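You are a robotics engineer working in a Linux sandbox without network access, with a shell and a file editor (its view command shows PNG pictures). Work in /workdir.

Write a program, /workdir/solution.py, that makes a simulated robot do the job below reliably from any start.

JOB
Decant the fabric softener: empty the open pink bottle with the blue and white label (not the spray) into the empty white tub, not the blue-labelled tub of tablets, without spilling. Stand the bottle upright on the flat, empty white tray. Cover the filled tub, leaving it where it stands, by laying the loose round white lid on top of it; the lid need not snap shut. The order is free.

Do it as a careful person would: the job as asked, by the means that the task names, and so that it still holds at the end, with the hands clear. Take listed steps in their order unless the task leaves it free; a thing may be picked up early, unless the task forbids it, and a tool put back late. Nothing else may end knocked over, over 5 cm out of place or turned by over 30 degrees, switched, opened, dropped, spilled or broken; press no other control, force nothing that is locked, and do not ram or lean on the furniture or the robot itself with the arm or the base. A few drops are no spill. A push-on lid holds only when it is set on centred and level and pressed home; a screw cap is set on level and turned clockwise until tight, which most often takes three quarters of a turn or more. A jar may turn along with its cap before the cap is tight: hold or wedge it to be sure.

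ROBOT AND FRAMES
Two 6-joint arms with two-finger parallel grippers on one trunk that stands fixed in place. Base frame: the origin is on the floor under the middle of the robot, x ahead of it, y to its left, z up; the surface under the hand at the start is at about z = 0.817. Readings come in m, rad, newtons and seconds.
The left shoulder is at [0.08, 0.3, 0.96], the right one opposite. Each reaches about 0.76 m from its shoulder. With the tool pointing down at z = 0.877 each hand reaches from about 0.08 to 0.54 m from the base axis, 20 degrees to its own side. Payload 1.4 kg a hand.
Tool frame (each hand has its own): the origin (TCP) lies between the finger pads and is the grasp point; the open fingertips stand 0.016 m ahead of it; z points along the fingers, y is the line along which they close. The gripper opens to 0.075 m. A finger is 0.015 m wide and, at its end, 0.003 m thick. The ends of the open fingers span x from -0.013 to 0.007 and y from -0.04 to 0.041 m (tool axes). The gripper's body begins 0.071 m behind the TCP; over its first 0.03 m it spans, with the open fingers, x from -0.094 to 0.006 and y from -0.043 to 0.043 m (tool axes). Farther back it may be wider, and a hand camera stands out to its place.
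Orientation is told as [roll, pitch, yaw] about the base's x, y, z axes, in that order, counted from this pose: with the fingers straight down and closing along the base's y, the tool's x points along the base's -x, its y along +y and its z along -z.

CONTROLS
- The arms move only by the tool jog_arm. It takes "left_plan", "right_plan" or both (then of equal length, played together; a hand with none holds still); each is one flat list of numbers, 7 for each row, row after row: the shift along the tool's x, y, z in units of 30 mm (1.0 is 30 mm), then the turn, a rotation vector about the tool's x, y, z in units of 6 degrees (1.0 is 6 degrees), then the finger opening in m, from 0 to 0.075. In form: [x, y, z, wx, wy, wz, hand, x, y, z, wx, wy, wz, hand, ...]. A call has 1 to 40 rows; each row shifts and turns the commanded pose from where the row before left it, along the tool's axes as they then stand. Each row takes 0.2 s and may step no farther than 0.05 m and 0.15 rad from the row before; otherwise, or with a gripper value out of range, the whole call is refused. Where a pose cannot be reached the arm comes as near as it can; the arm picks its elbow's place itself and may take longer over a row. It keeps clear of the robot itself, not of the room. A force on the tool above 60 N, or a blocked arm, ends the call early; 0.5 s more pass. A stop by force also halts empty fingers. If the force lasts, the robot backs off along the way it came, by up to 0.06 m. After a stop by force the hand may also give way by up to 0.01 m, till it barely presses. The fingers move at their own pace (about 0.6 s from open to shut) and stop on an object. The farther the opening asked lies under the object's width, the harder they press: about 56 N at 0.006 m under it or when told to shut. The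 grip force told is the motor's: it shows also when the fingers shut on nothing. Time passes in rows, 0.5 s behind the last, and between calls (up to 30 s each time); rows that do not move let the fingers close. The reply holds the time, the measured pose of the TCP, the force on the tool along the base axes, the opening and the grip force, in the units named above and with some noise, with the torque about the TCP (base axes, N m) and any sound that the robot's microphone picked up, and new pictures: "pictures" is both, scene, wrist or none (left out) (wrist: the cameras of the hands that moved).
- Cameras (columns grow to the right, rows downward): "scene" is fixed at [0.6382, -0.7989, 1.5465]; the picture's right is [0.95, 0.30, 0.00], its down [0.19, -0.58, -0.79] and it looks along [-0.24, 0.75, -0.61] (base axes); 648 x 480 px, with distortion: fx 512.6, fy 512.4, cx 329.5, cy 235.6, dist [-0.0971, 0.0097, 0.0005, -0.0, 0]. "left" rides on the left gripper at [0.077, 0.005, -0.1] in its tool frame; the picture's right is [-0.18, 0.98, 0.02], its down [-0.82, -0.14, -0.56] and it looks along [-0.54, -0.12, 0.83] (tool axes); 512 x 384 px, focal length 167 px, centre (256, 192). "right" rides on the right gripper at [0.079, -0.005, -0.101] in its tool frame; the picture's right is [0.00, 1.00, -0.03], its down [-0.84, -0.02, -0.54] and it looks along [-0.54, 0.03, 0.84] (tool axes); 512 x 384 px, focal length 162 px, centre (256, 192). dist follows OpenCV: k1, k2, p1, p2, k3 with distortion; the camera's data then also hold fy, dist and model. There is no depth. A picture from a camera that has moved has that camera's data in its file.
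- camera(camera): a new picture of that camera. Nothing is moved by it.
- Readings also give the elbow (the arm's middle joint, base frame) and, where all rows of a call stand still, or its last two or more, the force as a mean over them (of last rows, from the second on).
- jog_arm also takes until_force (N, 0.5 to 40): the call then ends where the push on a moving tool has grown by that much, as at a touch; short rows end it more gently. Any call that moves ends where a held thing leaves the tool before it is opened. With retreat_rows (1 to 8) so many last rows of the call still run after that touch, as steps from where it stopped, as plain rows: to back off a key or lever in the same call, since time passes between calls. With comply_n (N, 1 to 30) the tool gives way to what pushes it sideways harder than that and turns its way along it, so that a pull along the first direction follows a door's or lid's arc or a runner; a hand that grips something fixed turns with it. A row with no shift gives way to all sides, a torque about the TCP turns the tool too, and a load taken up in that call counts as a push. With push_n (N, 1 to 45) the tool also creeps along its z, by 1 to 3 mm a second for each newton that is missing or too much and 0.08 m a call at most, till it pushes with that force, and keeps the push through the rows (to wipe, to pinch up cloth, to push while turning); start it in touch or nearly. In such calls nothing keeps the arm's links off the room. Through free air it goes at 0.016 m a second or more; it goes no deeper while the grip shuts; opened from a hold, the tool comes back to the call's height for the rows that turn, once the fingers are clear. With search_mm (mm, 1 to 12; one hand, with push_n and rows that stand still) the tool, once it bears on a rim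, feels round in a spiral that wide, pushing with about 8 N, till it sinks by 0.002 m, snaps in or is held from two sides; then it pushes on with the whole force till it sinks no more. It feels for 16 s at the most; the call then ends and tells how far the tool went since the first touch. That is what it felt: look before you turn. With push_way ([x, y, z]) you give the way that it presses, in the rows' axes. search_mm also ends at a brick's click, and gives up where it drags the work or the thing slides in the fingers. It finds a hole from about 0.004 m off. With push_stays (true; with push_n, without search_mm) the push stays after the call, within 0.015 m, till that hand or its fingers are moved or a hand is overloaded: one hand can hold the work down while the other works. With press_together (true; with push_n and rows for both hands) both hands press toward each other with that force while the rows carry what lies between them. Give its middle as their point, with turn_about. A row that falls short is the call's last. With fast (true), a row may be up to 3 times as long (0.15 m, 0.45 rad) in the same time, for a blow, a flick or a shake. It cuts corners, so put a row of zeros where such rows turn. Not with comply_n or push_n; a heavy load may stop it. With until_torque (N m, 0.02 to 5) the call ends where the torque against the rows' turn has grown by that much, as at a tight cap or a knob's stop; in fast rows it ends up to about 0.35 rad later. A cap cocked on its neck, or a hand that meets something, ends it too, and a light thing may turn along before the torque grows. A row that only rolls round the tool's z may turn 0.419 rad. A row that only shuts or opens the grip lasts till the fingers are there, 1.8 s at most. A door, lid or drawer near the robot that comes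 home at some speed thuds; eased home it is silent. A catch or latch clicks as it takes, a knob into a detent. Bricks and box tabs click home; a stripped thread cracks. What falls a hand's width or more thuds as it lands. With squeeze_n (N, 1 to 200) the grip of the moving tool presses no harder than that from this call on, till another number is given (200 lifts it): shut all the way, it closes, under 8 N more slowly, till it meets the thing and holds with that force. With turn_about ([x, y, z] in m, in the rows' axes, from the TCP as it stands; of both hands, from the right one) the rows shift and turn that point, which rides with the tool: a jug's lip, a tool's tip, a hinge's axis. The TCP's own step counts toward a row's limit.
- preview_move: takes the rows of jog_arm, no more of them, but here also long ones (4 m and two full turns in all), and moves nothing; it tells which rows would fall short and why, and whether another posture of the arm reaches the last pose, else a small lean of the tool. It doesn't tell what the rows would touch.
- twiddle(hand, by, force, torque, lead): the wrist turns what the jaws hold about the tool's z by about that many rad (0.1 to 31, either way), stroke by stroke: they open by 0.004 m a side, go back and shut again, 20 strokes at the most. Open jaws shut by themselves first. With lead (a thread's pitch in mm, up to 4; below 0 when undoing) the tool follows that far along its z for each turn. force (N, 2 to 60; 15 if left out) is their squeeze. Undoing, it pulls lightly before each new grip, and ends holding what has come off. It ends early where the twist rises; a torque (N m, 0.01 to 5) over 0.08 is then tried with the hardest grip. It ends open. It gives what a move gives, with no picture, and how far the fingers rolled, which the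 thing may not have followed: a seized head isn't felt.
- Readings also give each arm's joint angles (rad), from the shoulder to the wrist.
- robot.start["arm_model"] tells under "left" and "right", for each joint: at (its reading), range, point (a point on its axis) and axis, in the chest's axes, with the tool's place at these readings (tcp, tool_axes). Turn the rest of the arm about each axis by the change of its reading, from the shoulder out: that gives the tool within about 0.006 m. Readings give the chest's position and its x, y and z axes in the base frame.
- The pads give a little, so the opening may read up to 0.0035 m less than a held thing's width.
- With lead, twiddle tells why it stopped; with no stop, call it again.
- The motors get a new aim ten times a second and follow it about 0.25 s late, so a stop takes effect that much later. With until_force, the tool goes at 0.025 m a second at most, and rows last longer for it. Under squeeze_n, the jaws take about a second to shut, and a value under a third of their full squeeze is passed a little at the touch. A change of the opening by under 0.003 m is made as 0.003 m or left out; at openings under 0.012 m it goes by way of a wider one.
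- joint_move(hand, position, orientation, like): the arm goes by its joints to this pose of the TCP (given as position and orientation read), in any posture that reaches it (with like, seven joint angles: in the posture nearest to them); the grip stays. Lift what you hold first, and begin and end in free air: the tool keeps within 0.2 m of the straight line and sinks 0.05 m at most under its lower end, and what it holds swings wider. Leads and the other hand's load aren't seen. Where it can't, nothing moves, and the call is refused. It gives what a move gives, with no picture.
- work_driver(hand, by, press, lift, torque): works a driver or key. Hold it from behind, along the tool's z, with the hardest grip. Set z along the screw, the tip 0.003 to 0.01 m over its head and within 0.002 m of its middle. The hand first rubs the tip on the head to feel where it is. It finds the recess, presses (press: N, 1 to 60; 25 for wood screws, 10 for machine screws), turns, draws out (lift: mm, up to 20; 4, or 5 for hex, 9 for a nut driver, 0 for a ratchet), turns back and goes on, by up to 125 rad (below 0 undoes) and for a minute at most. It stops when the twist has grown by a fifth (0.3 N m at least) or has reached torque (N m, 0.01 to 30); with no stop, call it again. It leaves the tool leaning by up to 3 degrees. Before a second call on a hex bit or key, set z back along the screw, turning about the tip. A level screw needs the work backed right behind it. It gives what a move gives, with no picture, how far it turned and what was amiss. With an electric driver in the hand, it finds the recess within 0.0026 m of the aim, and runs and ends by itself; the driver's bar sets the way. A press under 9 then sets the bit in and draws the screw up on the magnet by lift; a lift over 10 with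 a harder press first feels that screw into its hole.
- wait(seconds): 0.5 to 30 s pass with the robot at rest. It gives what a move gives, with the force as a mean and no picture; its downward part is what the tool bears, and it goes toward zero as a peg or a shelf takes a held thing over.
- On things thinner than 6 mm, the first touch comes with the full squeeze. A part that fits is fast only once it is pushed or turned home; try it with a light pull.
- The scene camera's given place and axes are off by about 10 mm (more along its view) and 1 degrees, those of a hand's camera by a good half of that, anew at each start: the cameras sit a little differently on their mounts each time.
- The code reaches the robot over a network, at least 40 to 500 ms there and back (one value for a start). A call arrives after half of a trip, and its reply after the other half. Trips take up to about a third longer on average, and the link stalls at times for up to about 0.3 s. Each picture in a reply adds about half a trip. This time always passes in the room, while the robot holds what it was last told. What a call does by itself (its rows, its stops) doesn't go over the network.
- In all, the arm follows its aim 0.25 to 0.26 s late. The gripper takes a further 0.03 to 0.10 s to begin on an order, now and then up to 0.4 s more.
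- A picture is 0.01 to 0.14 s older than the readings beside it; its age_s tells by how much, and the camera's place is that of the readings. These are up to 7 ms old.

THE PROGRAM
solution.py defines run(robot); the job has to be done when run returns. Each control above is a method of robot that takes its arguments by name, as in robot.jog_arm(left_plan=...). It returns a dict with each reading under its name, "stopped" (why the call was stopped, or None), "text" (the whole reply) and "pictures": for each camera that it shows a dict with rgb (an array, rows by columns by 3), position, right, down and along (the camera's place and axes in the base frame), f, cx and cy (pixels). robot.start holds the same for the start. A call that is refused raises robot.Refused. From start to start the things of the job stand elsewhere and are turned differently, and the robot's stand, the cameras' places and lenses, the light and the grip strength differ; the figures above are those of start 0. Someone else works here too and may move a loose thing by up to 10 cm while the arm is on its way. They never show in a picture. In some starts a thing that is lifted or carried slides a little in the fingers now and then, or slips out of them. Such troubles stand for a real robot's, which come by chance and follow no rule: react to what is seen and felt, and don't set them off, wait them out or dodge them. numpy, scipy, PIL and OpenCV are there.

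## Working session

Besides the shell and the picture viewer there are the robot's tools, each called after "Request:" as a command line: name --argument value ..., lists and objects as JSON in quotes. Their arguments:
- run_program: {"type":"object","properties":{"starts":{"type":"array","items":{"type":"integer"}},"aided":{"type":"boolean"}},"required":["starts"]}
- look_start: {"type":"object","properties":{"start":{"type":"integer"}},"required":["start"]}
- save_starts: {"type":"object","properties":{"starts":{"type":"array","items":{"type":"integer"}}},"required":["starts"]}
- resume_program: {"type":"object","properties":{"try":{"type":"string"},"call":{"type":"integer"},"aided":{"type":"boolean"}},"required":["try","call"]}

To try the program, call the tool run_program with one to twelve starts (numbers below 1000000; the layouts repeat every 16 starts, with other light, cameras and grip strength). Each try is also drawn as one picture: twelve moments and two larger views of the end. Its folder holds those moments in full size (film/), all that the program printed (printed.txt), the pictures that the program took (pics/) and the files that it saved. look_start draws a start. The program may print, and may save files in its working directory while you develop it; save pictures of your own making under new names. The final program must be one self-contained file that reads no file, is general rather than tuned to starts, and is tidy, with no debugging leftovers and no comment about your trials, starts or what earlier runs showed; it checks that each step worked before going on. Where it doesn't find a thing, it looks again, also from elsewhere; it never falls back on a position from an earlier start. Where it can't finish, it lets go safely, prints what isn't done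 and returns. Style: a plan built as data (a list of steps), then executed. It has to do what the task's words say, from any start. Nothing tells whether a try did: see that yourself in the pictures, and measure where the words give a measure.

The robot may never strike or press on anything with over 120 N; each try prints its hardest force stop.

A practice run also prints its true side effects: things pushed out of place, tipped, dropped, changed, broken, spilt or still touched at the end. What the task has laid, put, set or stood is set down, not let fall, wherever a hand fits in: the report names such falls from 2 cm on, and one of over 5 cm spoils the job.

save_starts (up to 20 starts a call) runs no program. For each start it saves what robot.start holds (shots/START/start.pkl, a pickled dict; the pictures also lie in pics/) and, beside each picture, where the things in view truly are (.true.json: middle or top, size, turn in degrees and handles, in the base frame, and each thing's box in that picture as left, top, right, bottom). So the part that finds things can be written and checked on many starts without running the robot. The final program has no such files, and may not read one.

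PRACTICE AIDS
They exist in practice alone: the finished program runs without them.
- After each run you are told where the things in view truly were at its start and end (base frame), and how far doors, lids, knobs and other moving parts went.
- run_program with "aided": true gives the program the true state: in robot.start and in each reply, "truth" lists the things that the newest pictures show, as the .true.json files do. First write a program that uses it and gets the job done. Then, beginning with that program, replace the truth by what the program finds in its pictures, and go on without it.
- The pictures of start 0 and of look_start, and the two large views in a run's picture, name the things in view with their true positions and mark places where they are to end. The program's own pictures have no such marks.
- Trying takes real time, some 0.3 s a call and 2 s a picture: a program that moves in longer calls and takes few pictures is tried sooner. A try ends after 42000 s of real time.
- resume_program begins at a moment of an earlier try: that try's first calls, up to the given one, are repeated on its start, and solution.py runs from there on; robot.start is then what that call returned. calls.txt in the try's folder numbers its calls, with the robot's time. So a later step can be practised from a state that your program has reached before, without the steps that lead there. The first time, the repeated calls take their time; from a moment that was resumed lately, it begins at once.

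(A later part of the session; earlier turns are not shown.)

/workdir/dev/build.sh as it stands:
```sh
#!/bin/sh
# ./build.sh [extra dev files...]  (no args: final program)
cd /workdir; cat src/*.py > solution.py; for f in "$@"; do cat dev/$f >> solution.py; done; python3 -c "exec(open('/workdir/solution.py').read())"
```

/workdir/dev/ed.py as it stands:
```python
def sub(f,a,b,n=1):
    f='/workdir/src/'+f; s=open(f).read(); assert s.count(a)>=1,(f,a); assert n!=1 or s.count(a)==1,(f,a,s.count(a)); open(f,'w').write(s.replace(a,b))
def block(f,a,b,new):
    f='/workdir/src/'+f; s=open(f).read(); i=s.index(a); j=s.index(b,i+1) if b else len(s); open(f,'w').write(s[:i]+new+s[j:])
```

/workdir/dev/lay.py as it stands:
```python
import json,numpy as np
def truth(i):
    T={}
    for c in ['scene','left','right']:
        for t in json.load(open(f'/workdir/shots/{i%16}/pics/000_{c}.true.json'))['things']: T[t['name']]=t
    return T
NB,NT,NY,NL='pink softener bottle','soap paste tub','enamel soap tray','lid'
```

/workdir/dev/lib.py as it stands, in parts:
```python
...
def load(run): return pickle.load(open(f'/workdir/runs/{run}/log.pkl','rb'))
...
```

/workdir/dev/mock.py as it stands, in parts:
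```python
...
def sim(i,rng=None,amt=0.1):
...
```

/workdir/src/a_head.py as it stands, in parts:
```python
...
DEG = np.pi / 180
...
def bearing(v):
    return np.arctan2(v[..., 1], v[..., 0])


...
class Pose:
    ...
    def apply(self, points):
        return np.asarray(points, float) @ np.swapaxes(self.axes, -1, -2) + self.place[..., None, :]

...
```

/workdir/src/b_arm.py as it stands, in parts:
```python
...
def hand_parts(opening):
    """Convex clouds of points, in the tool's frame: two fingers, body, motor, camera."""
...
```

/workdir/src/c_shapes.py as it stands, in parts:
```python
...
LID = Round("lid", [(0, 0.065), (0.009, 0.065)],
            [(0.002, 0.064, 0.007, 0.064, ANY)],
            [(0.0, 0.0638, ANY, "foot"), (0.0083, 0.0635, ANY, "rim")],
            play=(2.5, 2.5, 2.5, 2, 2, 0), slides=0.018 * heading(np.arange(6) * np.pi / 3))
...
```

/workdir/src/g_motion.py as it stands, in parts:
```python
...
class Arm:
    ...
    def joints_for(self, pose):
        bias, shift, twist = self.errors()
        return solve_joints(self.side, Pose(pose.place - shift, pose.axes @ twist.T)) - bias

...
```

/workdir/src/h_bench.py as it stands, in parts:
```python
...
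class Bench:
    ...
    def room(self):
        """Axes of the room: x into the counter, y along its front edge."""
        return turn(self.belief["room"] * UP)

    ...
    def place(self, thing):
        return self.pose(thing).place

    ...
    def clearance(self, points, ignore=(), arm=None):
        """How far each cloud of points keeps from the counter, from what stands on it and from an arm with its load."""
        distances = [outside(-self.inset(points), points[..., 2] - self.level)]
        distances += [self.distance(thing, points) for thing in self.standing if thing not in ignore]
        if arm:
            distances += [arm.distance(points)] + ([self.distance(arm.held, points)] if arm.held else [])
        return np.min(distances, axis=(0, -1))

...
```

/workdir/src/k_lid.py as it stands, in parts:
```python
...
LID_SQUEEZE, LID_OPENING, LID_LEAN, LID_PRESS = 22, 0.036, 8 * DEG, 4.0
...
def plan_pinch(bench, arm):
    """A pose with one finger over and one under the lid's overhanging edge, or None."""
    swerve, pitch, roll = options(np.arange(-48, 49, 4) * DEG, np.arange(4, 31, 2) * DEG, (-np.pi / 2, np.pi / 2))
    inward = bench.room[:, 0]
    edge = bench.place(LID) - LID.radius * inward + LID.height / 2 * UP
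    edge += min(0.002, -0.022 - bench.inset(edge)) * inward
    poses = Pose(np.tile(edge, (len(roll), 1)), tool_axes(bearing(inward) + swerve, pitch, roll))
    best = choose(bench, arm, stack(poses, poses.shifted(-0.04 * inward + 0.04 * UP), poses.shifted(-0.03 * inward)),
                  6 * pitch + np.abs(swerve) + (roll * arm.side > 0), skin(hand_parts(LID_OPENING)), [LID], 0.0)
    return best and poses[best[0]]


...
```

```bash
cd /workdir && grep -v settle runs/014_start103/trace.txt | cut -c1-220 | head -60; echo ......; tail -32 runs/014_start111/trace.txt | cut -c1-220; echo ....;  tail -32 runs/014_start100/trace.txt | cut -c1-220
```

```text
  0   0.0 >> prepare_cameras
 10  10.2 >> cameras_ready
 10  10.2 << cameras_ready True
 10  10.2 >> survey
 15  15.5 locate bottle True l0.77/1.0 r0.70/1.0 s0.77/1.0 [0.509 0.082 0.909] tilt 0.0 err [-0.  1.  1.] ttilt 0
 15  15.5 locate tub True s0.68/1.0 r0.68/1.0 l0.74/0.7 [ 0.572 -0.096  0.864] tilt 0.0 err [-1.  1.  2.] ttilt 0
 15  15.5 locate lid True r0.65/1.0 s0.87/1.0 l0.83/0.8 [ 0.523 -0.266  0.82 ] tilt 0.0 err [0. 3. 1.] ttilt 0
 15  15.5 locate tray True l0.94/1.0 s0.92/0.7 r0.95/0.5 [0.539 0.24  0.822] tilt 0.0 err [-1. -2.  0.] ttilt 0
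 15  15.5 >> all_found
 15  15.5 << all_found True
 15  15.5 >> take_bottle
 18  24.7 locate bottle True l0.74/1.0 [0.511 0.08  0.908] tilt 0.0 err [ 2. -1.  0.] ttilt 0
 21  27.9 locate bottle True l0.74/1.0 [0.511 0.08  0.908] tilt 0.0 err [ 2. -1.  0.] ttilt 0
 24  31.3 locate bottle True l0.71/0.9 [0.511 0.08  0.908] tilt 0.0 err [ 2. -1.  0.] ttilt 0
 25  33.4 fingers left 0.0624 [0.513 0.08  0.899] az -26 pitch 19 27.0
 27  34.8 hold True l0.60/0.8 [0.505 0.082 0.911] tilt 3.3 err [ 4. -2.  2.] ttilt 3 tcp in thing [ 1.  0. 84.] [-0.94 -0.   -0.33] op 0.0624
 29  37.5 hold True l0.59/0.9X l0.59/0.9 [0.518 0.076 0.914] tilt 3.4 err [ 4. -1.  2.] ttilt 5 tcp in thing [ -7.   4. 124.] [-0.96  0.   -0.27] op 0.0615
 29  37.5 SETBACK the bottle has slid in the fingers
 29  37.5 >> secure_loads
 33  39.0 hold True l0.59/0.9 r0.70/0.9 s0.72/0.9 [0.518 0.076 0.913] tilt 4.3 err [ 4. -1.  1.] ttilt 5 tcp in thing [ -7.   4. 124.] [-0.97 -0.   -0.25] op 0.0615
 34  39.0 hold True l0.60/0.9 [0.518 0.076 0.913] tilt 3.8 err [ 4. -1.  1.] ttilt 5 tcp in thing [ -7.   4. 124.] [-0.96 -0.   -0.26] op 0.0615
 35  39.0 hold True l0.59/0.9 [0.518 0.076 0.913] tilt 3.7 err [ 4. -1.  1.] ttilt 5 tcp in thing [ -7.   4. 124.] [-0.96  0.   -0.27] op 0.0615
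 38  43.8 hold True l0.60/0.9 [0.512 0.078 0.91 ] tilt 0.4 err [ 4. -1.  1.] ttilt 1 tcp in thing [ -7.   4. 124.] [-0.96 -0.   -0.26] op 0.0615
 39  45.3 bear (0.0,) [0.505 0.083 0.938] [0.511 0.079 0.908] tilt 0.1 err [ 4. -0.  0.] ttilt 1
 40  46.7 fingers left 0.075 [0.505 0.083 0.938] az -26 pitch 15 0.1
 41  49.5 >> withdraw
 41  49.5 >> survey
 46  55.1 locate bottle True l0.77/1.0 r0.67/1.0 s0.76/1.0 [0.509 0.081 0.908] tilt 0.0 err [4. 1. 0.] ttilt 0
 46  55.1 locate tub True s0.67/1.0 r0.65/1.0 l0.72/0.7 [ 0.575 -0.098  0.863] tilt 0.0 err [ 2. -1.  1.] ttilt 0
 46  55.1 locate lid True r0.70/1.0 s0.87/1.0 l0.82/0.8 [ 0.524 -0.268  0.819] tilt 0.0 err [ 1.  1. -0.] ttilt 0
 46  55.1 locate tray True l0.94/1.0 s0.93/0.7 r0.95/0.5 [0.544 0.24  0.822] tilt 0.0 err [ 4. -2. -0.] ttilt 0
 46  55.1 >> take_bottle
 49  64.4 locate bottle True l0.74/1.0 [0.509 0.08  0.908] tilt 0.0 err [ 4. -0.  0.] ttilt 0
 51  66.6 locate bottle True l0.74/1.0 [0.509 0.08  0.908] tilt 0.0 err [ 4. -0.  0.] ttilt 0
 53  69.1 locate bottle True l0.70/0.9 [0.509 0.08  0.908] tilt 0.0 err [ 4. -0.  0.] ttilt 0
 54  71.1 fingers left 0.0627 [0.512 0.078 0.902] az -26 pitch 19 28.3
 56  72.5 hold True l0.58/0.8 [0.504 0.082 0.91 ] tilt 3.3 err [ 5. -1.  1.] ttilt 3 tcp in thing [ 2. -0. 88.] [-0.95 -0.   -0.32] op 0.0627
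 58  74.7 hold True l0.61/0.8 [0.507 0.08  0.938] tilt 1.9 err [ 6. -1.  1.] ttilt 2 tcp in thing [ 1. -0. 88.] [-0.95 -0.   -0.32] op 0.0627
 60  76.9 hold True l0.63/0.8 [0.511 0.078 0.976] tilt 0.2 err [ 7. -1.  2.] ttilt 0 tcp in thing [ 1. -0. 88.] [-0.95  0.   -0.32] op 0.0627
 61  76.9 hold True l0.63/0.8 [0.51  0.078 0.976] tilt 0.1 err [ 6. -1.  2.] ttilt 0 tcp in thing [ 1. -0. 88.] [-0.95  0.   -0.32] op 0.0627
 61  76.9 >> ready_to_pour
 61  76.9 << ready_to_pour True
 61  76.9 >> pour
 64  81.7 hold True l0.64/0.8 [0.623 0.017 0.985] tilt 0.4 err [ 6. -0.  1.] ttilt 0 tcp in thing [ 1.  0. 88.] [-0.95 -0.   -0.31] op 0.0627
 66  81.7 locate tub True s0.72/1.0 r0.69/0.8 [ 0.575 -0.098  0.862] tilt 0.0 err [ 2. -1.  0.] ttilt 0
 68  86.1 hold True l0.60/0.8 [0.618 0.007 0.972] tilt 24.4 err [ 5. -3.  2.] ttilt 24 tcp in thing [ 1. -0. 88.] [-0.95  0.   -0.32] op 0.0627
 70  89.3 hold True l0.61/0.8 [ 0.611 -0.007  0.979] tilt 44.4 err [ 5. -1.  2.] ttilt 44 tcp in thing [ 2. -0. 88.] [-0.95 -0.   -0.33] op 0.0627
 72  89.3 locate tub True s0.72/1.0 r0.69/0.8 [ 0.575 -0.098  0.862] tilt 0.0 err [ 2. -1.  0.] ttilt 0
 75  93.0 hold True l0.58/0.8 [ 0.614 -0.005  0.969] tilt 49.0 err [ 4. -1.  2.] ttilt 49 tcp in thing [ 2. -0. 88.] [-0.95 -0.   -0.32] op 0.0627
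 77  94.6 hold True l0.58/0.8 [ 0.616 -0.002  0.963] tilt 52.8 err [ 4. -1.  2.] ttilt 53 tcp in thing [ 2. -0. 88.] [-0.95 -0.   -0.32] op 0.0627
 79  96.5 hold True l0.56/0.8 [0.616 0.003 0.961] tilt 57.0 err [ 5. -1.  2.] ttilt 57 tcp in thing [ 1. -0. 88.] [-0.95  0.   -0.32] op 0.0627
 81  96.5 locate tub True s0.71/1.0 r0.67/0.8 [ 0.575 -0.098  0.862] tilt 0.0 err [ 2. -1.  0.] ttilt 0
 83  98.8 hold True l0.56/0.8 [0.617 0.004 0.965] tilt 61.1 err [ 4. -0.  2.] ttilt 61 tcp in thing [ 2. -0. 88.] [-0.95  0.   -0.32] op 0.0627
 86 101.6 hold True l0.54/0.8 [0.618 0.005 0.961] tilt 65.0 err [ 4. -1.  2.] ttilt 65 tcp in thing [ 2. -0. 88.] [-0.95  0.   -0.32] op 0.0627
 90 105.5 hold True l0.56/0.8 [0.624 0.005 0.958] tilt 70.4 err [ 8. -1. -1.] ttilt 69 tcp in thing [-2.  1. 89.] [-0.96 -0.   -0.29] op 0.0627
 92 105.5 locate tub True s0.72/1.0 r0.68/0.8 [ 0.575 -0.098  0.862] tilt 0.0 err [ 2. -1.  0.] ttilt 0
 95 109.0 hold True l0.57/0.8 [0.619 0.008 0.956] tilt 73.7 err [ 7. -1. -1.] ttilt 72 tcp in thing [-3.  2. 89.] [-0.96 -0.   -0.27] op 0.0627
 97 110.6 hold True l0.57/0.8 [0.619 0.009 0.961] tilt 77.1 err [ 7. -1. -1.] ttilt 75 tcp in thing [-2.  2. 89.] [-0.96 -0.01 -0.28] op 0.0627
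101 114.5 hold True l0.58/0.8 [0.62  0.008 0.966] tilt 81.2 err [ 8. -1. -1.] ttilt 79 tcp in thing [-2.  2. 89.] [-0.96 -0.01 -0.28] op 0.0627
103 114.5 locate tub True s0.72/0.9 r0.68/0.8 [ 0.575 -0.098  0.862] tilt 0.0 err [ 2. -1.  0.] ttilt 0
......
143 191.4 >> take_lid
146 197.5 locate lid True s0.75/0.8 r0.66/0.5 [ 0.535 -0.216  0.829] tilt 0.0 err [ 5.  1. -1.] ttilt 0
147 200.8 settle right 1.0 w 0.1 room 0.22
152 208.1 settle right 7.3 w -7.7 room 0.27
153 210.2 fingers right 0.0161 [ 0.465 -0.224  0.827] az 52 pitch 12 18.0
157 213.0 hold True r0.89/0.5 l0.90/0.5 s0.60/0.9 [ 0.541 -0.211  0.879] tilt 12.9 err [ 2.  2. -2.] ttilt 12 tcp in thing [-66. -12.   4.] [-0.03  1.    0.01] op 0.0091
157 213.0 >> lid_lifted
157 213.0 << lid_lifted True
157 213.0 >> lay_lid
160 218.6 locate tub True l0.82/1.0 s0.79/0.7 [ 0.532 -0.023  0.873] tilt 0.0 err [ 4.  1. -1.] ttilt 0
164 224.2 hold True l0.89/0.9 s0.72/0.7 r0.88/0.4 [ 0.536 -0.019  0.97 ] tilt 6.6 err [ 3.  3. -1.] ttilt 6 tcp in thing [-67. -13.   5.] [0. 1. 0.] op 0.009
164 224.2 locate tub True r0.69/0.9 l0.79/0.8 s0.84/0.5 [ 0.532 -0.022  0.873] tilt 0.0 err [ 4.  2. -1.] ttilt 0
165 229.1 settle right 1.0 w -0.3 room 0.33
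168 229.1 hold True l0.91/0.9 s0.80/0.7 r0.90/0.5 [ 0.535 -0.02   0.944] tilt 7.1 err [ 3.  2. -0.] ttilt 8 tcp in thing [-65. -12.   5.] [ 0.01  1.   -0.01] op 0.009
168 229.1 locate tub True r0.70/0.7 l0.82/0.7 s0.83/0.5 [ 0.532 -0.022  0.873] tilt 0.0 err [ 4.  2. -1.] ttilt 0
169 233.6 settle right 1.1 w -0.9 room 0.32
170 235.2 fingers right 0.0169 [ 0.478 -0.053  0.939] az 72 pitch 6 0.0
172 243.7 >> lid_on_tub
175 243.7 locate lid True l0.59/1.0 s0.59/0.7 r0.58/1.0 [ 0.533 -0.019  0.923] tilt 0.0 err [ 2.  2. -3.] ttilt 5
175 243.7 pink left 0.00 lightened 3.0
175 243.7 pink right 0.00 lightened 3.0
175 243.7 pink None 0.00 lightened 3.0
175 243.7 << lid_on_tub True
175 243.7 >> centre_lid
175 243.7 >> lid_centred
175 243.7 << lid_centred True
175 243.7 >> clear_hands
177 250.3 fingers left 0.075 [0.3   0.381 1.05 ] az -15 pitch 58 0.0
178 252.1 fingers right 0.0748 [ 0.296 -0.38   1.051] az 14 pitch 58 0.0
178 252.1 >> hands_clear
178 252.1 << hands_clear True
178 252.1 cpu 36
....
142 172.0 >> take_lid
145 178.1 locate lid True s0.76/0.8 r0.62/0.6 [ 0.527 -0.258  0.827] tilt 0.0 err [ 2. -0. -1.] ttilt 0
146 180.9 settle right 1.2 w -1.5 room 0.19
148 183.7 settle right 1.0 w 0.0 room 0.26
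149 186.3 fingers right 0.0101 [ 0.466 -0.263  0.831] az 45 pitch 7 24.2
153 188.8 hold True r0.86/0.7 l0.88/0.7 s0.61/0.9 [ 0.52  -0.261  0.881] tilt 7.9 err [-3. -5. -3.] ttilt 7 tcp in thing [-56.  -2.   4.] [-0.01  1.   -0.  ] op 0.009
153 188.8 >> lid_lifted
153 188.8 << lid_lifted True
153 188.8 >> lay_lid
156 193.9 locate tub True l0.72/1.0 s0.76/1.0 [ 0.534 -0.047  0.871] tilt 0.0 err [ 1. -0. -1.] ttilt 0
160 199.4 hold True l0.83/0.7 s0.70/0.9 r0.82/0.5 [ 0.538 -0.043  0.964] tilt 8.9 err [ 1. -2.  0.] ttilt 10 tcp in thing [-57.  -4.   5.] [-0.01  1.    0.02] op 0.0085
160 199.4 locate tub True r0.67/0.9 l0.72/0.8 s0.78/0.7 [ 0.534 -0.047  0.871] tilt 0.0 err [ 1. -0. -1.] ttilt 0
161 203.7 settle right 1.4 w 0.6 room 0.49
164 203.7 hold True l0.85/0.8 s0.68/0.9 r0.89/0.6X [ 0.539 -0.045  0.941] tilt 8.7 err [ 2. -1. -1.] ttilt 9 tcp in thing [-59.  -5.   4.] [-0.    1.    0.03] op 0.0085
164 203.7 locate tub True r0.60/0.8 l0.76/0.7 s0.72/0.6 [ 0.535 -0.047  0.871] tilt 0.0 err [ 2.  0. -1.] ttilt 0
166 208.6 settle right 0.5 w -1.0 room 0.41
167 210.0 fingers right 0.0166 [ 0.484 -0.064  0.938] az 58 pitch 4 0.0
169 218.2 >> lid_on_tub
172 218.2 locate lid True l0.65/1.0 s0.57/1.0 r0.49/1.0 [ 0.533 -0.047  0.921] tilt 0.0 err [5. 1. 1.] ttilt 0
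172 218.2 pink left 0.00 lightened 3.0
172 218.2 pink right 0.00 lightened 3.0
172 218.2 pink None 0.00 lightened 3.0
172 218.2 << lid_on_tub True
172 218.2 >> centre_lid
172 218.2 >> lid_centred
172 218.2 << lid_centred True
172 218.2 >> clear_hands
174 224.5 fingers left 0.075 [0.298 0.381 1.05 ] az -16 pitch 59 0.1
175 226.2 fingers right 0.075 [ 0.3   -0.38   1.052] az 15 pitch 58 0.0
175 226.2 >> hands_clear
175 226.2 << hands_clear True
175 226.2 cpu 36
```

View /workdir/runs/014_start111/film.png

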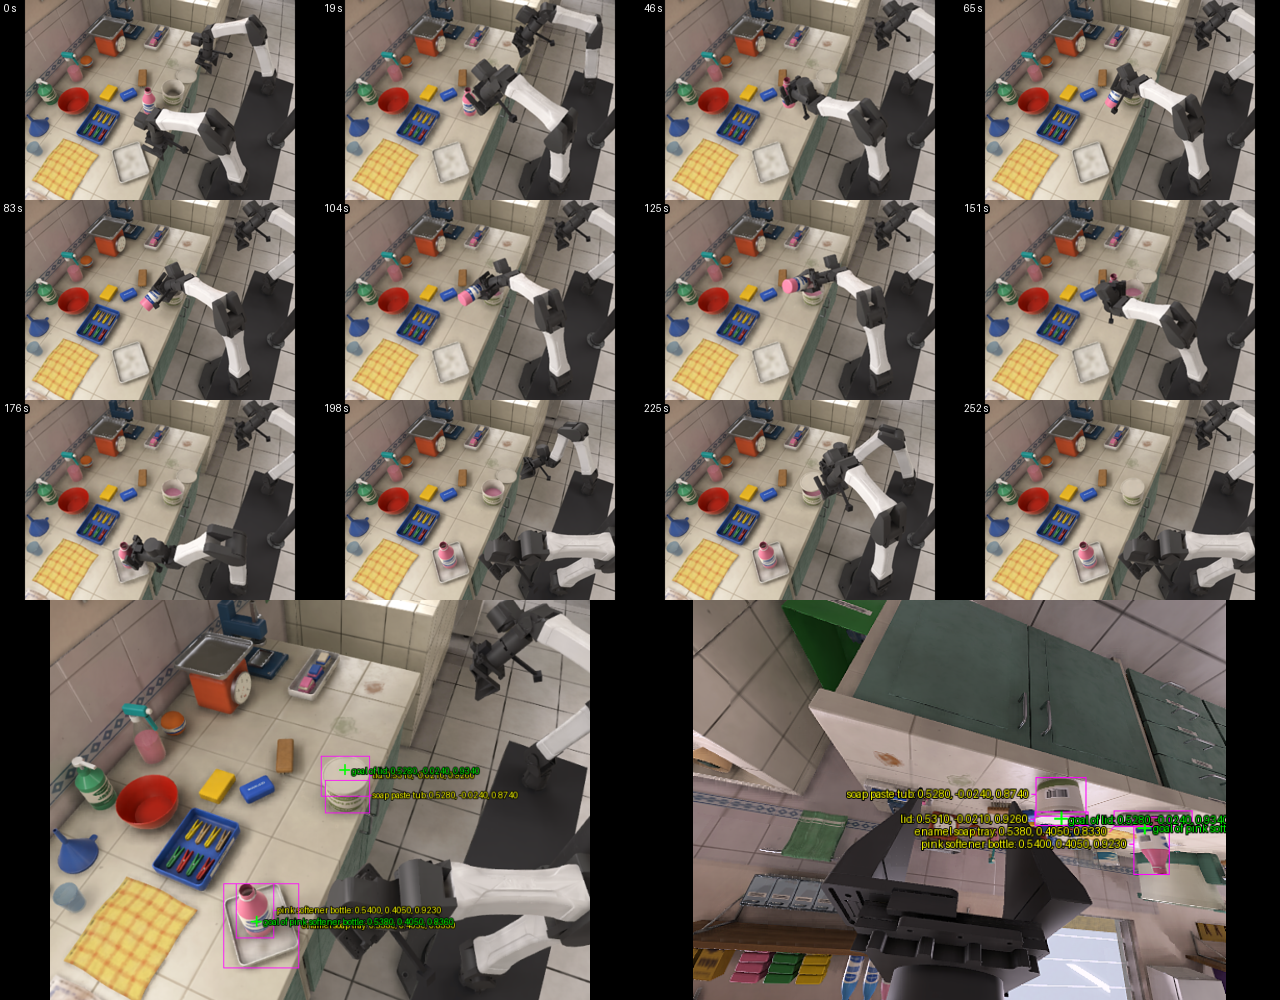

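```bash
cd /workdir && cat dev/rd.py; python3 dev/rd.py 014_start111 right 143 158; sed -n '/>> draw_lid_out/,/>> take_lid/p' runs/014_start111/trace.txt; ls runs/014_start111/pics | tail -32 | tr '\n' ' '; cat dev/mont.py
```

```text
import pickle,sys,numpy as np
run,h,a,b=sys.argv[1],sys.argv[2],int(sys.argv[3]),int(sys.argv[4]); L=pickle.load(open(f'/workdir/runs/{run}/log.pkl','rb'))
for i in range(a,b):
    n,k,r,_=L[i]
    if n!='camera': print(i,n[:3],len(k.get(h+'_plan',[]))//7,r.get('time'),np.round(r[h+'_position'],3),r[h+'_opening'],r[h+'_grip_force'],r[h+'_ft_force'][2],(r['stopped'] or '')[:18],[l[:60] for l in r['text'].split('\n') if 'sound' in l or 'heard' in l] or '')
144 jog 20 197.5 [ 0.414 -0.226  0.88 ] 0.036 0.0 3.1  
147 jog 7 200.8 [ 0.428 -0.225  0.838] 0.036 0.0 3.3  
148 jog 5 202.6 [ 0.45  -0.223  0.839] 0.0357 0.0 6.3  
149 jog 3 203.9 [ 0.449 -0.223  0.84 ] 0.0356 0.1 9.4  
150 jog 3 205.3 [ 0.45  -0.222  0.84 ] 0.0353 0.1 13.2  
151 jog 3 206.7 [ 0.45  -0.222  0.84 ] 0.0351 0.1 14.0  
152 jog 3 208.1 [ 0.45  -0.222  0.839] 0.0351 0.2 13.5  
153 jog 3 210.2 [ 0.449 -0.223  0.836] 0.0161 18.0 8.8  
154 jog 10 213.0 [ 0.459 -0.22   0.902] 0.0091 17.9 -2.3  
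139 180.9 >> draw_lid_out
143 191.4 locate lid True r0.73/1.0 s0.74/0.8 [ 0.535 -0.216  0.829] tilt 0.0 err [ 5.  1. -1.] ttilt 0
143 191.4 >> lid_at_hand
143 191.4 << lid_at_hand True
143 191.4 >> take_lid
167_right.json 167_right.png 168_scene.json 168_scene.png 178_right.json 178_right.png 179_left.json 179_left.png 180_scene.json 180_scene.png 182_left.json 182_left.png 183_scene.json 183_scene.png 185_left.json 185_left.png 186_scene.json 186_scene.png 187_right.json 187_right.png 189_left.json 189_left.png 190_scene.json 190_scene.png 191_right.json 191_right.png 197_left.json 197_left.png 198_right.json 198_right.png 199_scene.json 199_scene.png import cv2,numpy as np,sys,pickle
def mont(ims,cols,out,scale=1.0,labels=None):
    ims=[cv2.resize(i,None,fx=scale,fy=scale,interpolation=cv2.INTER_CUBIC if scale>1 else cv2.INTER_AREA) for i in ims]
    H=max(i.shape[0] for i in ims); W=max(i.shape[1] for i in ims)
    ims=[cv2.copyMakeBorder(i,0,H-i.shape[0],0,W-i.shape[1],0) for i in ims]
    if labels:
        for i,l in zip(ims,labels): cv2.putText(i,str(l),(4,16),0,0.55,(0,255,255),1,cv2.LINE_AA)
    while len(ims)%cols: ims.append(np.zeros_like(ims[0]))
    cv2.imwrite(out,np.vstack([np.hstack(ims[k:k+cols]) for k in range(0,len(ims),cols)]))
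if __name__=='__main__':
    run,cols,scale=sys.argv[1],int(sys.argv[2]),float(sys.argv[3])
    L=pickle.load(open(run+'/log.pkl','rb'))
    ims=[L[int(a[:-1])][2]['pictures'][{'s':'scene','l':'left','r':'right'}[a[-1]]]['rgb'][:,:,::-1] for a in sys.argv[4:]]
    mont(ims,cols,'/workdir/v/m.png',scale,[a+' '+str(L[int(a[:-1])][0]) for a in sys.argv[4:]])
```

```bash
cd /workdir && python3 - <<'E'
import pickle,numpy as np
L=pickle.load(open('runs/014_start111/log.pkl','rb'))
for i in range(144,155):
    r=L[i][2]
    if L[i][0]!='camera': print(i,r['right_position'],r['right_orientation'],r['right_ft_force'],r['right_moment'])
for t in L[146][2]['truth']:
    if 'lid'==t['name'] or 'door' in t['name'] or 'counter' in t['name']: print(t)
for t in L[145][2]['truth']:
    if 'lid'==t['name'] or 'door' in t['name'] or 'counter' in t['name']: print(t)
E
python3 dev/mont.py runs/014_start111 2 1.3 145r 146s
```

```text
144 [0.4143, -0.2261, 0.88] [1.395, -0.136, -0.695] [1.4, 1.1, 3.1] [-0.06, 0.0, -0.04]
147 [0.4275, -0.2252, 0.838] [1.398, -0.139, -0.691] [-1.4, -1.1, 3.3] [0.02, 0.0, 0.04]
148 [0.4503, -0.2227, 0.8391] [1.403, -0.141, -0.691] [-10.6, -1.9, 6.3] [-0.5, -0.07, -1.06]
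149 [0.4494, -0.2229, 0.8397] [1.407, -0.131, -0.679] [-16.3, -2.5, 9.4] [-0.92, -0.03, -1.73]
150 [0.4495, -0.2225, 0.84] [1.408, -0.123, -0.677] [-23.2, -4.5, 13.2] [-1.25, 0.0, -2.5]
151 [0.4496, -0.2224, 0.8395] [1.409, -0.129, -0.677] [-25.2, -3.9, 14.0] [-1.28, 0.01, -2.57]
152 [0.4499, -0.2223, 0.8394] [1.407, -0.131, -0.677] [-26.2, -5.4, 13.5] [-1.39, -0.04, -2.94]
153 [0.449, -0.2229, 0.8358] [1.395, -0.072, -0.676] [-22.8, -6.5, 8.8] [-0.35, -0.19, -2.15]
154 [0.4588, -0.2195, 0.9022] [1.396, -0.148, -0.7] [2.5, -0.8, -2.3] [0.03, -0.03, 0.05]
{'name': 'lid', 'centre': [0.53, -0.217, 0.83], 'size': [0.13, 0.13, 0.01], 'yaw': -174.0, 'tilt': 0, 'foot_top_z': [0.825, 0.835]}
{'name': 'lid', 'centre': [0.53, -0.217, 0.83], 'size': [0.13, 0.13, 0.01], 'yaw': -174.0, 'tilt': 0, 'foot_top_z': [0.825, 0.835]}
```

View /workdir/v/m.png

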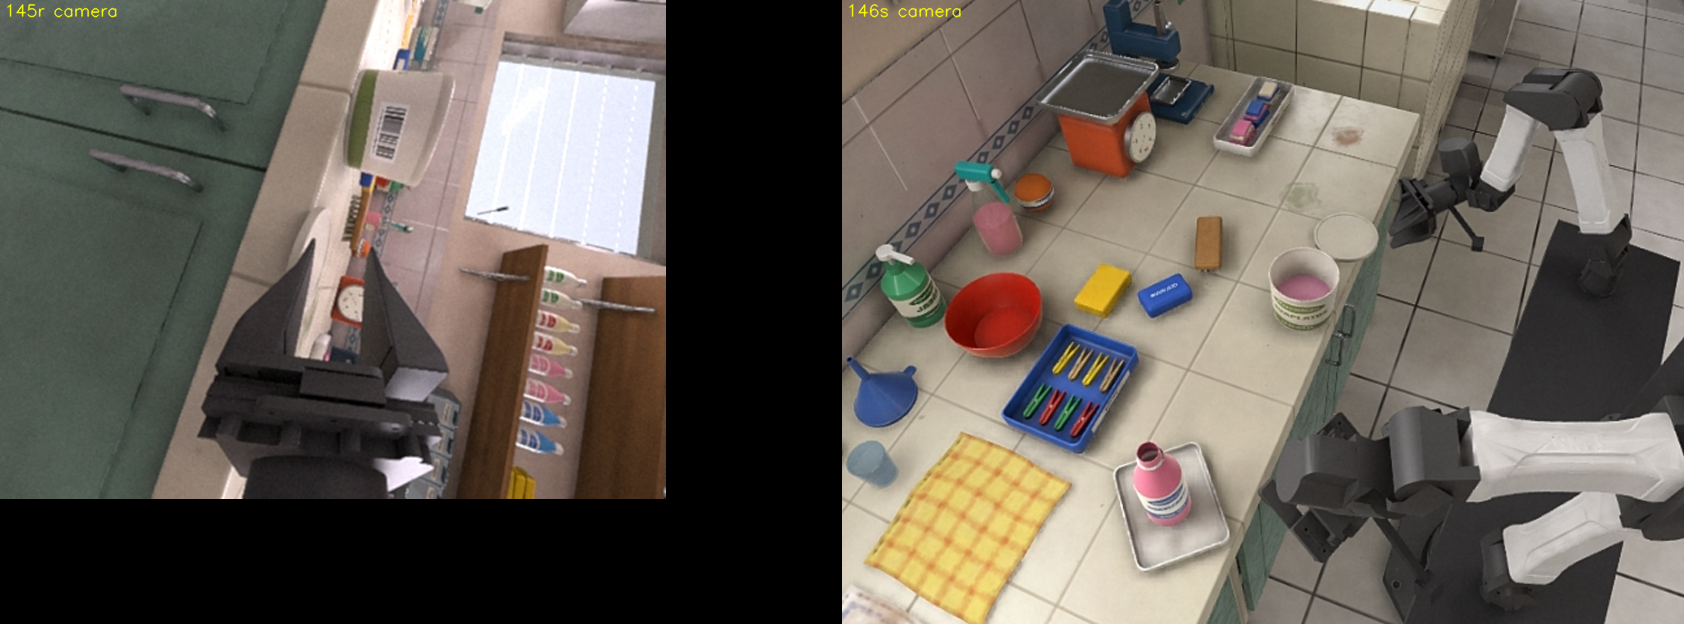

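```bash
cd /workdir/dev && cat > t20.py <<'E'
import mock, lib
from lib import *
P0=lib.plan_pinch
def pp(b,arm):
    p=P0(b,arm)
    if p:
        z=p.axes[:,2]; parts=hand_parts(LID_OPENING)
        print('   lid',b.place(LID)[:2],'swerve %.0f pitch %.0f'%((bearing(z)-bearing(b.room[:,0]))/DEG,-np.arcsin(z[2])/DEG),'y up',p.axes[2,1]>0,'room %.2f'%arm.room(p),'clear',[int(1000*b.clearance(p.apply(q),[LID])) for q in parts],arm.joints_for(p))
    return p
lib.plan_pinch=pp
for i in range(16): mock.sim(i)
E
python3 t20.py | grep lid
```

```text
   lid [ 0.47 -0.33] swerve 40 pitch 10 y up True room 0.17 clear [11, 20, 19, 49, 135] [-0.59  0.85  2.55 -1.37  0.41  1.15]
   lid [ 0.52 -0.28] swerve 44 pitch 12 y up True room 0.29 clear [11, 19, 11, 43, 129] [-0.38  0.87  2.38 -1.24  0.51  1.18]
   lid [ 0.48 -0.3 ] swerve 44 pitch 10 y up True room 0.20 clear [11, 20, 10, 42, 129] [-0.48  0.8   2.51 -1.31  0.42  1.17]
   lid [ 0.53 -0.21] swerve 44 pitch 8 y up True room 0.21 clear [10, 21, 10, 41, 129] [-0.22  0.92  2.28 -1.33  0.48  1.3 ]
   lid [ 0.53 -0.26] swerve 40 pitch 8 y up True room 0.19 clear [10, 21, 18, 48, 134] [-0.34  0.91  2.33 -1.35  0.47  1.29]
   lid [ 0.46 -0.38] swerve 28 pitch 12 y up True room 0.20 clear [11, 19, 44, 69, 149] [-0.71  0.79  2.58 -1.34  0.49  1.16]
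   lid [ 0.52 -0.26] swerve 40 pitch 10 y up True room 0.24 clear [11, 20, 19, 49, 135] [-0.36  0.89  2.35 -1.27  0.46  1.21]
   lid [ 0.52 -0.27] swerve 40 pitch 10 y up True room 0.25 clear [11, 20, 19, 49, 135] [-0.36  0.9   2.33 -1.26  0.47  1.22]
   lid [ 0.48 -0.29] swerve 44 pitch 12 y up True room 0.26 clear [11, 19, 11, 43, 129] [-0.44  0.75  2.55 -1.27  0.48  1.15]
   lid [ 0.51 -0.27] swerve 40 pitch 10 y up True room 0.21 clear [11, 20, 19, 49, 135] [-0.37  0.87  2.4  -1.32  0.49  1.24]
   lid [ 0.49 -0.39] swerve 32 pitch 10 y up True room 0.20 clear [10, 20, 35, 62, 145] [-0.66  0.85  2.44 -1.34  0.48  1.23]
   lid [ 0.52 -0.28] swerve 44 pitch 10 y up True room 0.26 clear [11, 20, 10, 42, 129] [-0.37  0.83  2.39 -1.27  0.49  1.24]
   lid [ 0.47 -0.32] swerve 44 pitch 12 y up True room 0.22 clear [11, 19, 11, 43, 129] [-0.52  0.84  2.54 -1.31  0.45  1.12]
   lid [ 0.51 -0.33] swerve 32 pitch 10 y up True room 0.22 clear [10, 20, 35, 62, 145] [-0.53  0.89  2.39 -1.32  0.48  1.22]
   lid [ 0.5  -0.36] swerve 36 pitch 10 y up True room 0.23 clear [10, 20, 27, 55, 140] [-0.61  0.81  2.44 -1.27  0.45  1.2 ]
   lid [ 0.53 -0.22] swerve 44 pitch 8 y up True room 0.21 clear [10, 21, 10, 41, 129] [-0.23  0.91  2.29 -1.33  0.49  1.3 ]
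```

```bash
cd /workdir/dev && python3 - <<'E'
from ed import *
sub('k_lid.py','np.arange(-48, 49, 4) * DEG, np.arange(4, 31, 2)','np.arange(-40, 41, 4) * DEG, np.arange(4, 31, 2)')
sub('k_lid.py','6 * pitch + np.abs(swerve) + (roll','6 * pitch + 3 * swerve ** 2 + (roll')
E
python3 t20.py | grep lid; cd ..; dev/build.sh spy.py
```

```text
   lid [ 0.47 -0.33] swerve 28 pitch 18 y up True room 0.20 clear [13, 16, 47, 71, 149] [-0.54  0.71  2.7  -1.33  0.69  1.17]
   lid [ 0.52 -0.28] swerve 24 pitch 22 y up True room 0.27 clear [14, 15, 56, 77, 147] [-0.28  0.7   2.6  -1.26  0.98  1.29]
   lid [ 0.48 -0.3 ] swerve 24 pitch 22 y up True room 0.28 clear [14, 15, 56, 77, 147] [-0.38  0.58  2.74 -1.25  0.9   1.25]
   lid [ 0.53 -0.21] swerve 12 pitch 22 y up True room 0.23 clear [15, 15, 80, 90, 136] [-0.05  0.66  2.62 -1.3   1.22  1.42]
   lid [ 0.53 -0.26] swerve 12 pitch 22 y up True room 0.26 clear [15, 15, 80, 90, 136] [-0.19  0.64  2.63 -1.28  1.12  1.38]
   lid [ 0.46 -0.38] swerve 24 pitch 14 y up True room 0.18 clear [11, 18, 53, 76, 148] [-0.7   0.76  2.63 -1.36  0.57  1.18]
   lid [ 0.52 -0.26] swerve 16 pitch 22 y up True room 0.26 clear [14, 15, 72, 86, 140] [-0.24  0.68  2.62 -1.28  1.01  1.32]
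   lid [ 0.52 -0.27] swerve 16 pitch 22 y up True room 0.28 clear [14, 15, 72, 86, 140] [-0.24  0.69  2.6  -1.26  1.03  1.32]
   lid [ 0.48 -0.29] swerve 28 pitch 20 y up True room 0.23 clear [13, 16, 47, 71, 149] [-0.36  0.61  2.74 -1.31  0.85  1.25]
   lid [ 0.51 -0.27] swerve 16 pitch 22 y up True room 0.24 clear [14, 15, 72, 86, 140] [-0.24  0.65  2.66 -1.3   1.06  1.34]
   lid [ 0.49 -0.39] swerve 28 pitch 12 y up True room 0.19 clear [11, 19, 44, 69, 149] [-0.65  0.81  2.5  -1.34  0.57  1.23]
   lid [ 0.52 -0.28] swerve 16 pitch 22 y up True room 0.24 clear [14, 15, 72, 86, 140] [-0.22  0.6   2.68 -1.29  1.15  1.39]
   lid [ 0.47 -0.32] swerve 28 pitch 22 y up True room 0.23 clear [14, 15, 48, 72, 149] [-0.44  0.67  2.73 -1.3   0.84  1.2 ]
   lid [ 0.51 -0.33] swerve 24 pitch 14 y up True room 0.20 clear [11, 18, 53, 76, 148] [-0.51  0.82  2.49 -1.33  0.65  1.24]
   lid [ 0.5  -0.36] swerve 16 pitch 20 y up True room 0.26 clear [14, 16, 71, 86, 141] [-0.52  0.63  2.67 -1.28  0.91  1.28]
   lid [ 0.53 -0.22] swerve 12 pitch 22 y up True room 0.25 clear [15, 15, 80, 90, 136] [-0.05  0.64  2.63 -1.29  1.24  1.43]
```

```bash
cd /workdir/dev && python3 - <<'E'
from ed import *
sub('k_lid.py','np.arange(-40, 41, 4) * DEG','np.arange(-36, 37, 4) * DEG')
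sub('k_lid.py','6 * pitch + 3 * swerve ** 2 + (roll','9 * pitch + np.abs(swerve) + (roll')
E
python3 t20.py | grep lid | cut -c1-100; cd ..; dev/build.sh spy.py
```

```text
   lid [ 0.47 -0.33] swerve 36 pitch 14 y up True room 0.25 clear [12, 18, 28, 57, 141] [-0.58  0.76
   lid [ 0.52 -0.28] swerve 36 pitch 16 y up True room 0.27 clear [12, 17, 29, 58, 141] [-0.35  0.8 
   lid [ 0.48 -0.3 ] swerve 36 pitch 14 y up True room 0.20 clear [12, 18, 28, 57, 141] [-0.46  0.74
   lid [ 0.53 -0.21] swerve 36 pitch 12 y up True room 0.22 clear [11, 19, 28, 56, 140] [-0.2   0.85
   lid [ 0.53 -0.26] swerve 36 pitch 10 y up True room 0.19 clear [10, 20, 27, 55, 140] [-0.33  0.87
   lid [ 0.46 -0.38] swerve 28 pitch 12 y up True room 0.20 clear [11, 19, 44, 69, 149] [-0.71  0.79
   lid [ 0.52 -0.26] swerve 36 pitch 12 y up True room 0.26 clear [11, 19, 28, 56, 140] [-0.35  0.86
   lid [ 0.52 -0.27] swerve 36 pitch 12 y up True room 0.27 clear [11, 19, 28, 56, 140] [-0.35  0.86
   lid [ 0.48 -0.29] swerve 36 pitch 16 y up True room 0.24 clear [12, 17, 29, 58, 141] [-0.41  0.68
   lid [ 0.51 -0.27] swerve 36 pitch 12 y up True room 0.21 clear [11, 19, 28, 56, 140] [-0.36  0.83
   lid [ 0.49 -0.39] swerve 32 pitch 10 y up True room 0.20 clear [10, 20, 35, 62, 145] [-0.66  0.85
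   lid [ 0.52 -0.28] swerve 36 pitch 14 y up True room 0.26 clear [12, 18, 28, 57, 141] [-0.35  0.75
   lid [ 0.47 -0.32] swerve 36 pitch 18 y up True room 0.27 clear [13, 17, 30, 58, 141] [-0.48  0.74
   lid [ 0.51 -0.33] swerve 32 pitch 10 y up True room 0.22 clear [10, 20, 35, 62, 145] [-0.53  0.89
   lid [ 0.5  -0.36] swerve 36 pitch 10 y up True room 0.23 clear [10, 20, 27, 55, 140] [-0.61  0.81
   lid [ 0.53 -0.22] swerve 36 pitch 12 y up True room 0.22 clear [11, 19, 28, 56, 140] [-0.2   0.83
```

```bash
cd /workdir/dev && python3 - <<'E'
from ed import *
sub('k_lid.py','np.arange(-36, 37, 4) * DEG','np.arange(-39, 40, 3) * DEG')
E
python3 t20.py | grep lid | cut -c1-85; cd ..; dev/build.sh spy.py
```

```text
   lid [ 0.47 -0.33] swerve 39 pitch 12 y up True room 0.22 clear [11, 19, 21, 51, 13
   lid [ 0.52 -0.28] swerve 39 pitch 14 y up True room 0.26 clear [12, 18, 22, 52, 13
   lid [ 0.48 -0.3 ] swerve 39 pitch 12 y up True room 0.18 clear [11, 19, 21, 51, 13
   lid [ 0.53 -0.21] swerve 39 pitch 10 y up True room 0.19 clear [11, 20, 21, 50, 13
   lid [ 0.53 -0.26] swerve 39 pitch 10 y up True room 0.27 clear [11, 20, 21, 50, 13
   lid [ 0.46 -0.38] swerve 30 pitch 10 y up True room 0.15 clear [10, 20, 39, 66, 14
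   lid [ 0.52 -0.26] swerve 39 pitch 10 y up True room 0.24 clear [11, 20, 21, 50, 13
   lid [ 0.52 -0.27] swerve 39 pitch 10 y up True room 0.25 clear [11, 20, 21, 50, 13
   lid [ 0.48 -0.29] swerve 39 pitch 14 y up True room 0.22 clear [12, 18, 22, 52, 13
   lid [ 0.51 -0.27] swerve 39 pitch 10 y up True room 0.19 clear [11, 20, 21, 50, 13
   lid [ 0.49 -0.39] swerve 33 pitch 10 y up True room 0.23 clear [10, 20, 33, 61, 14
   lid [ 0.52 -0.28] swerve 39 pitch 12 y up True room 0.23 clear [11, 19, 21, 51, 13
   lid [ 0.47 -0.32] swerve 39 pitch 16 y up True room 0.26 clear [12, 18, 23, 53, 13
   lid [ 0.51 -0.33] swerve 33 pitch 10 y up True room 0.24 clear [10, 20, 33, 61, 14
   lid [ 0.5  -0.36] swerve 36 pitch 10 y up True room 0.23 clear [10, 20, 27, 55, 14
   lid [ 0.53 -0.22] swerve 39 pitch 12 y up True room 0.29 clear [11, 19, 21, 51, 13
```

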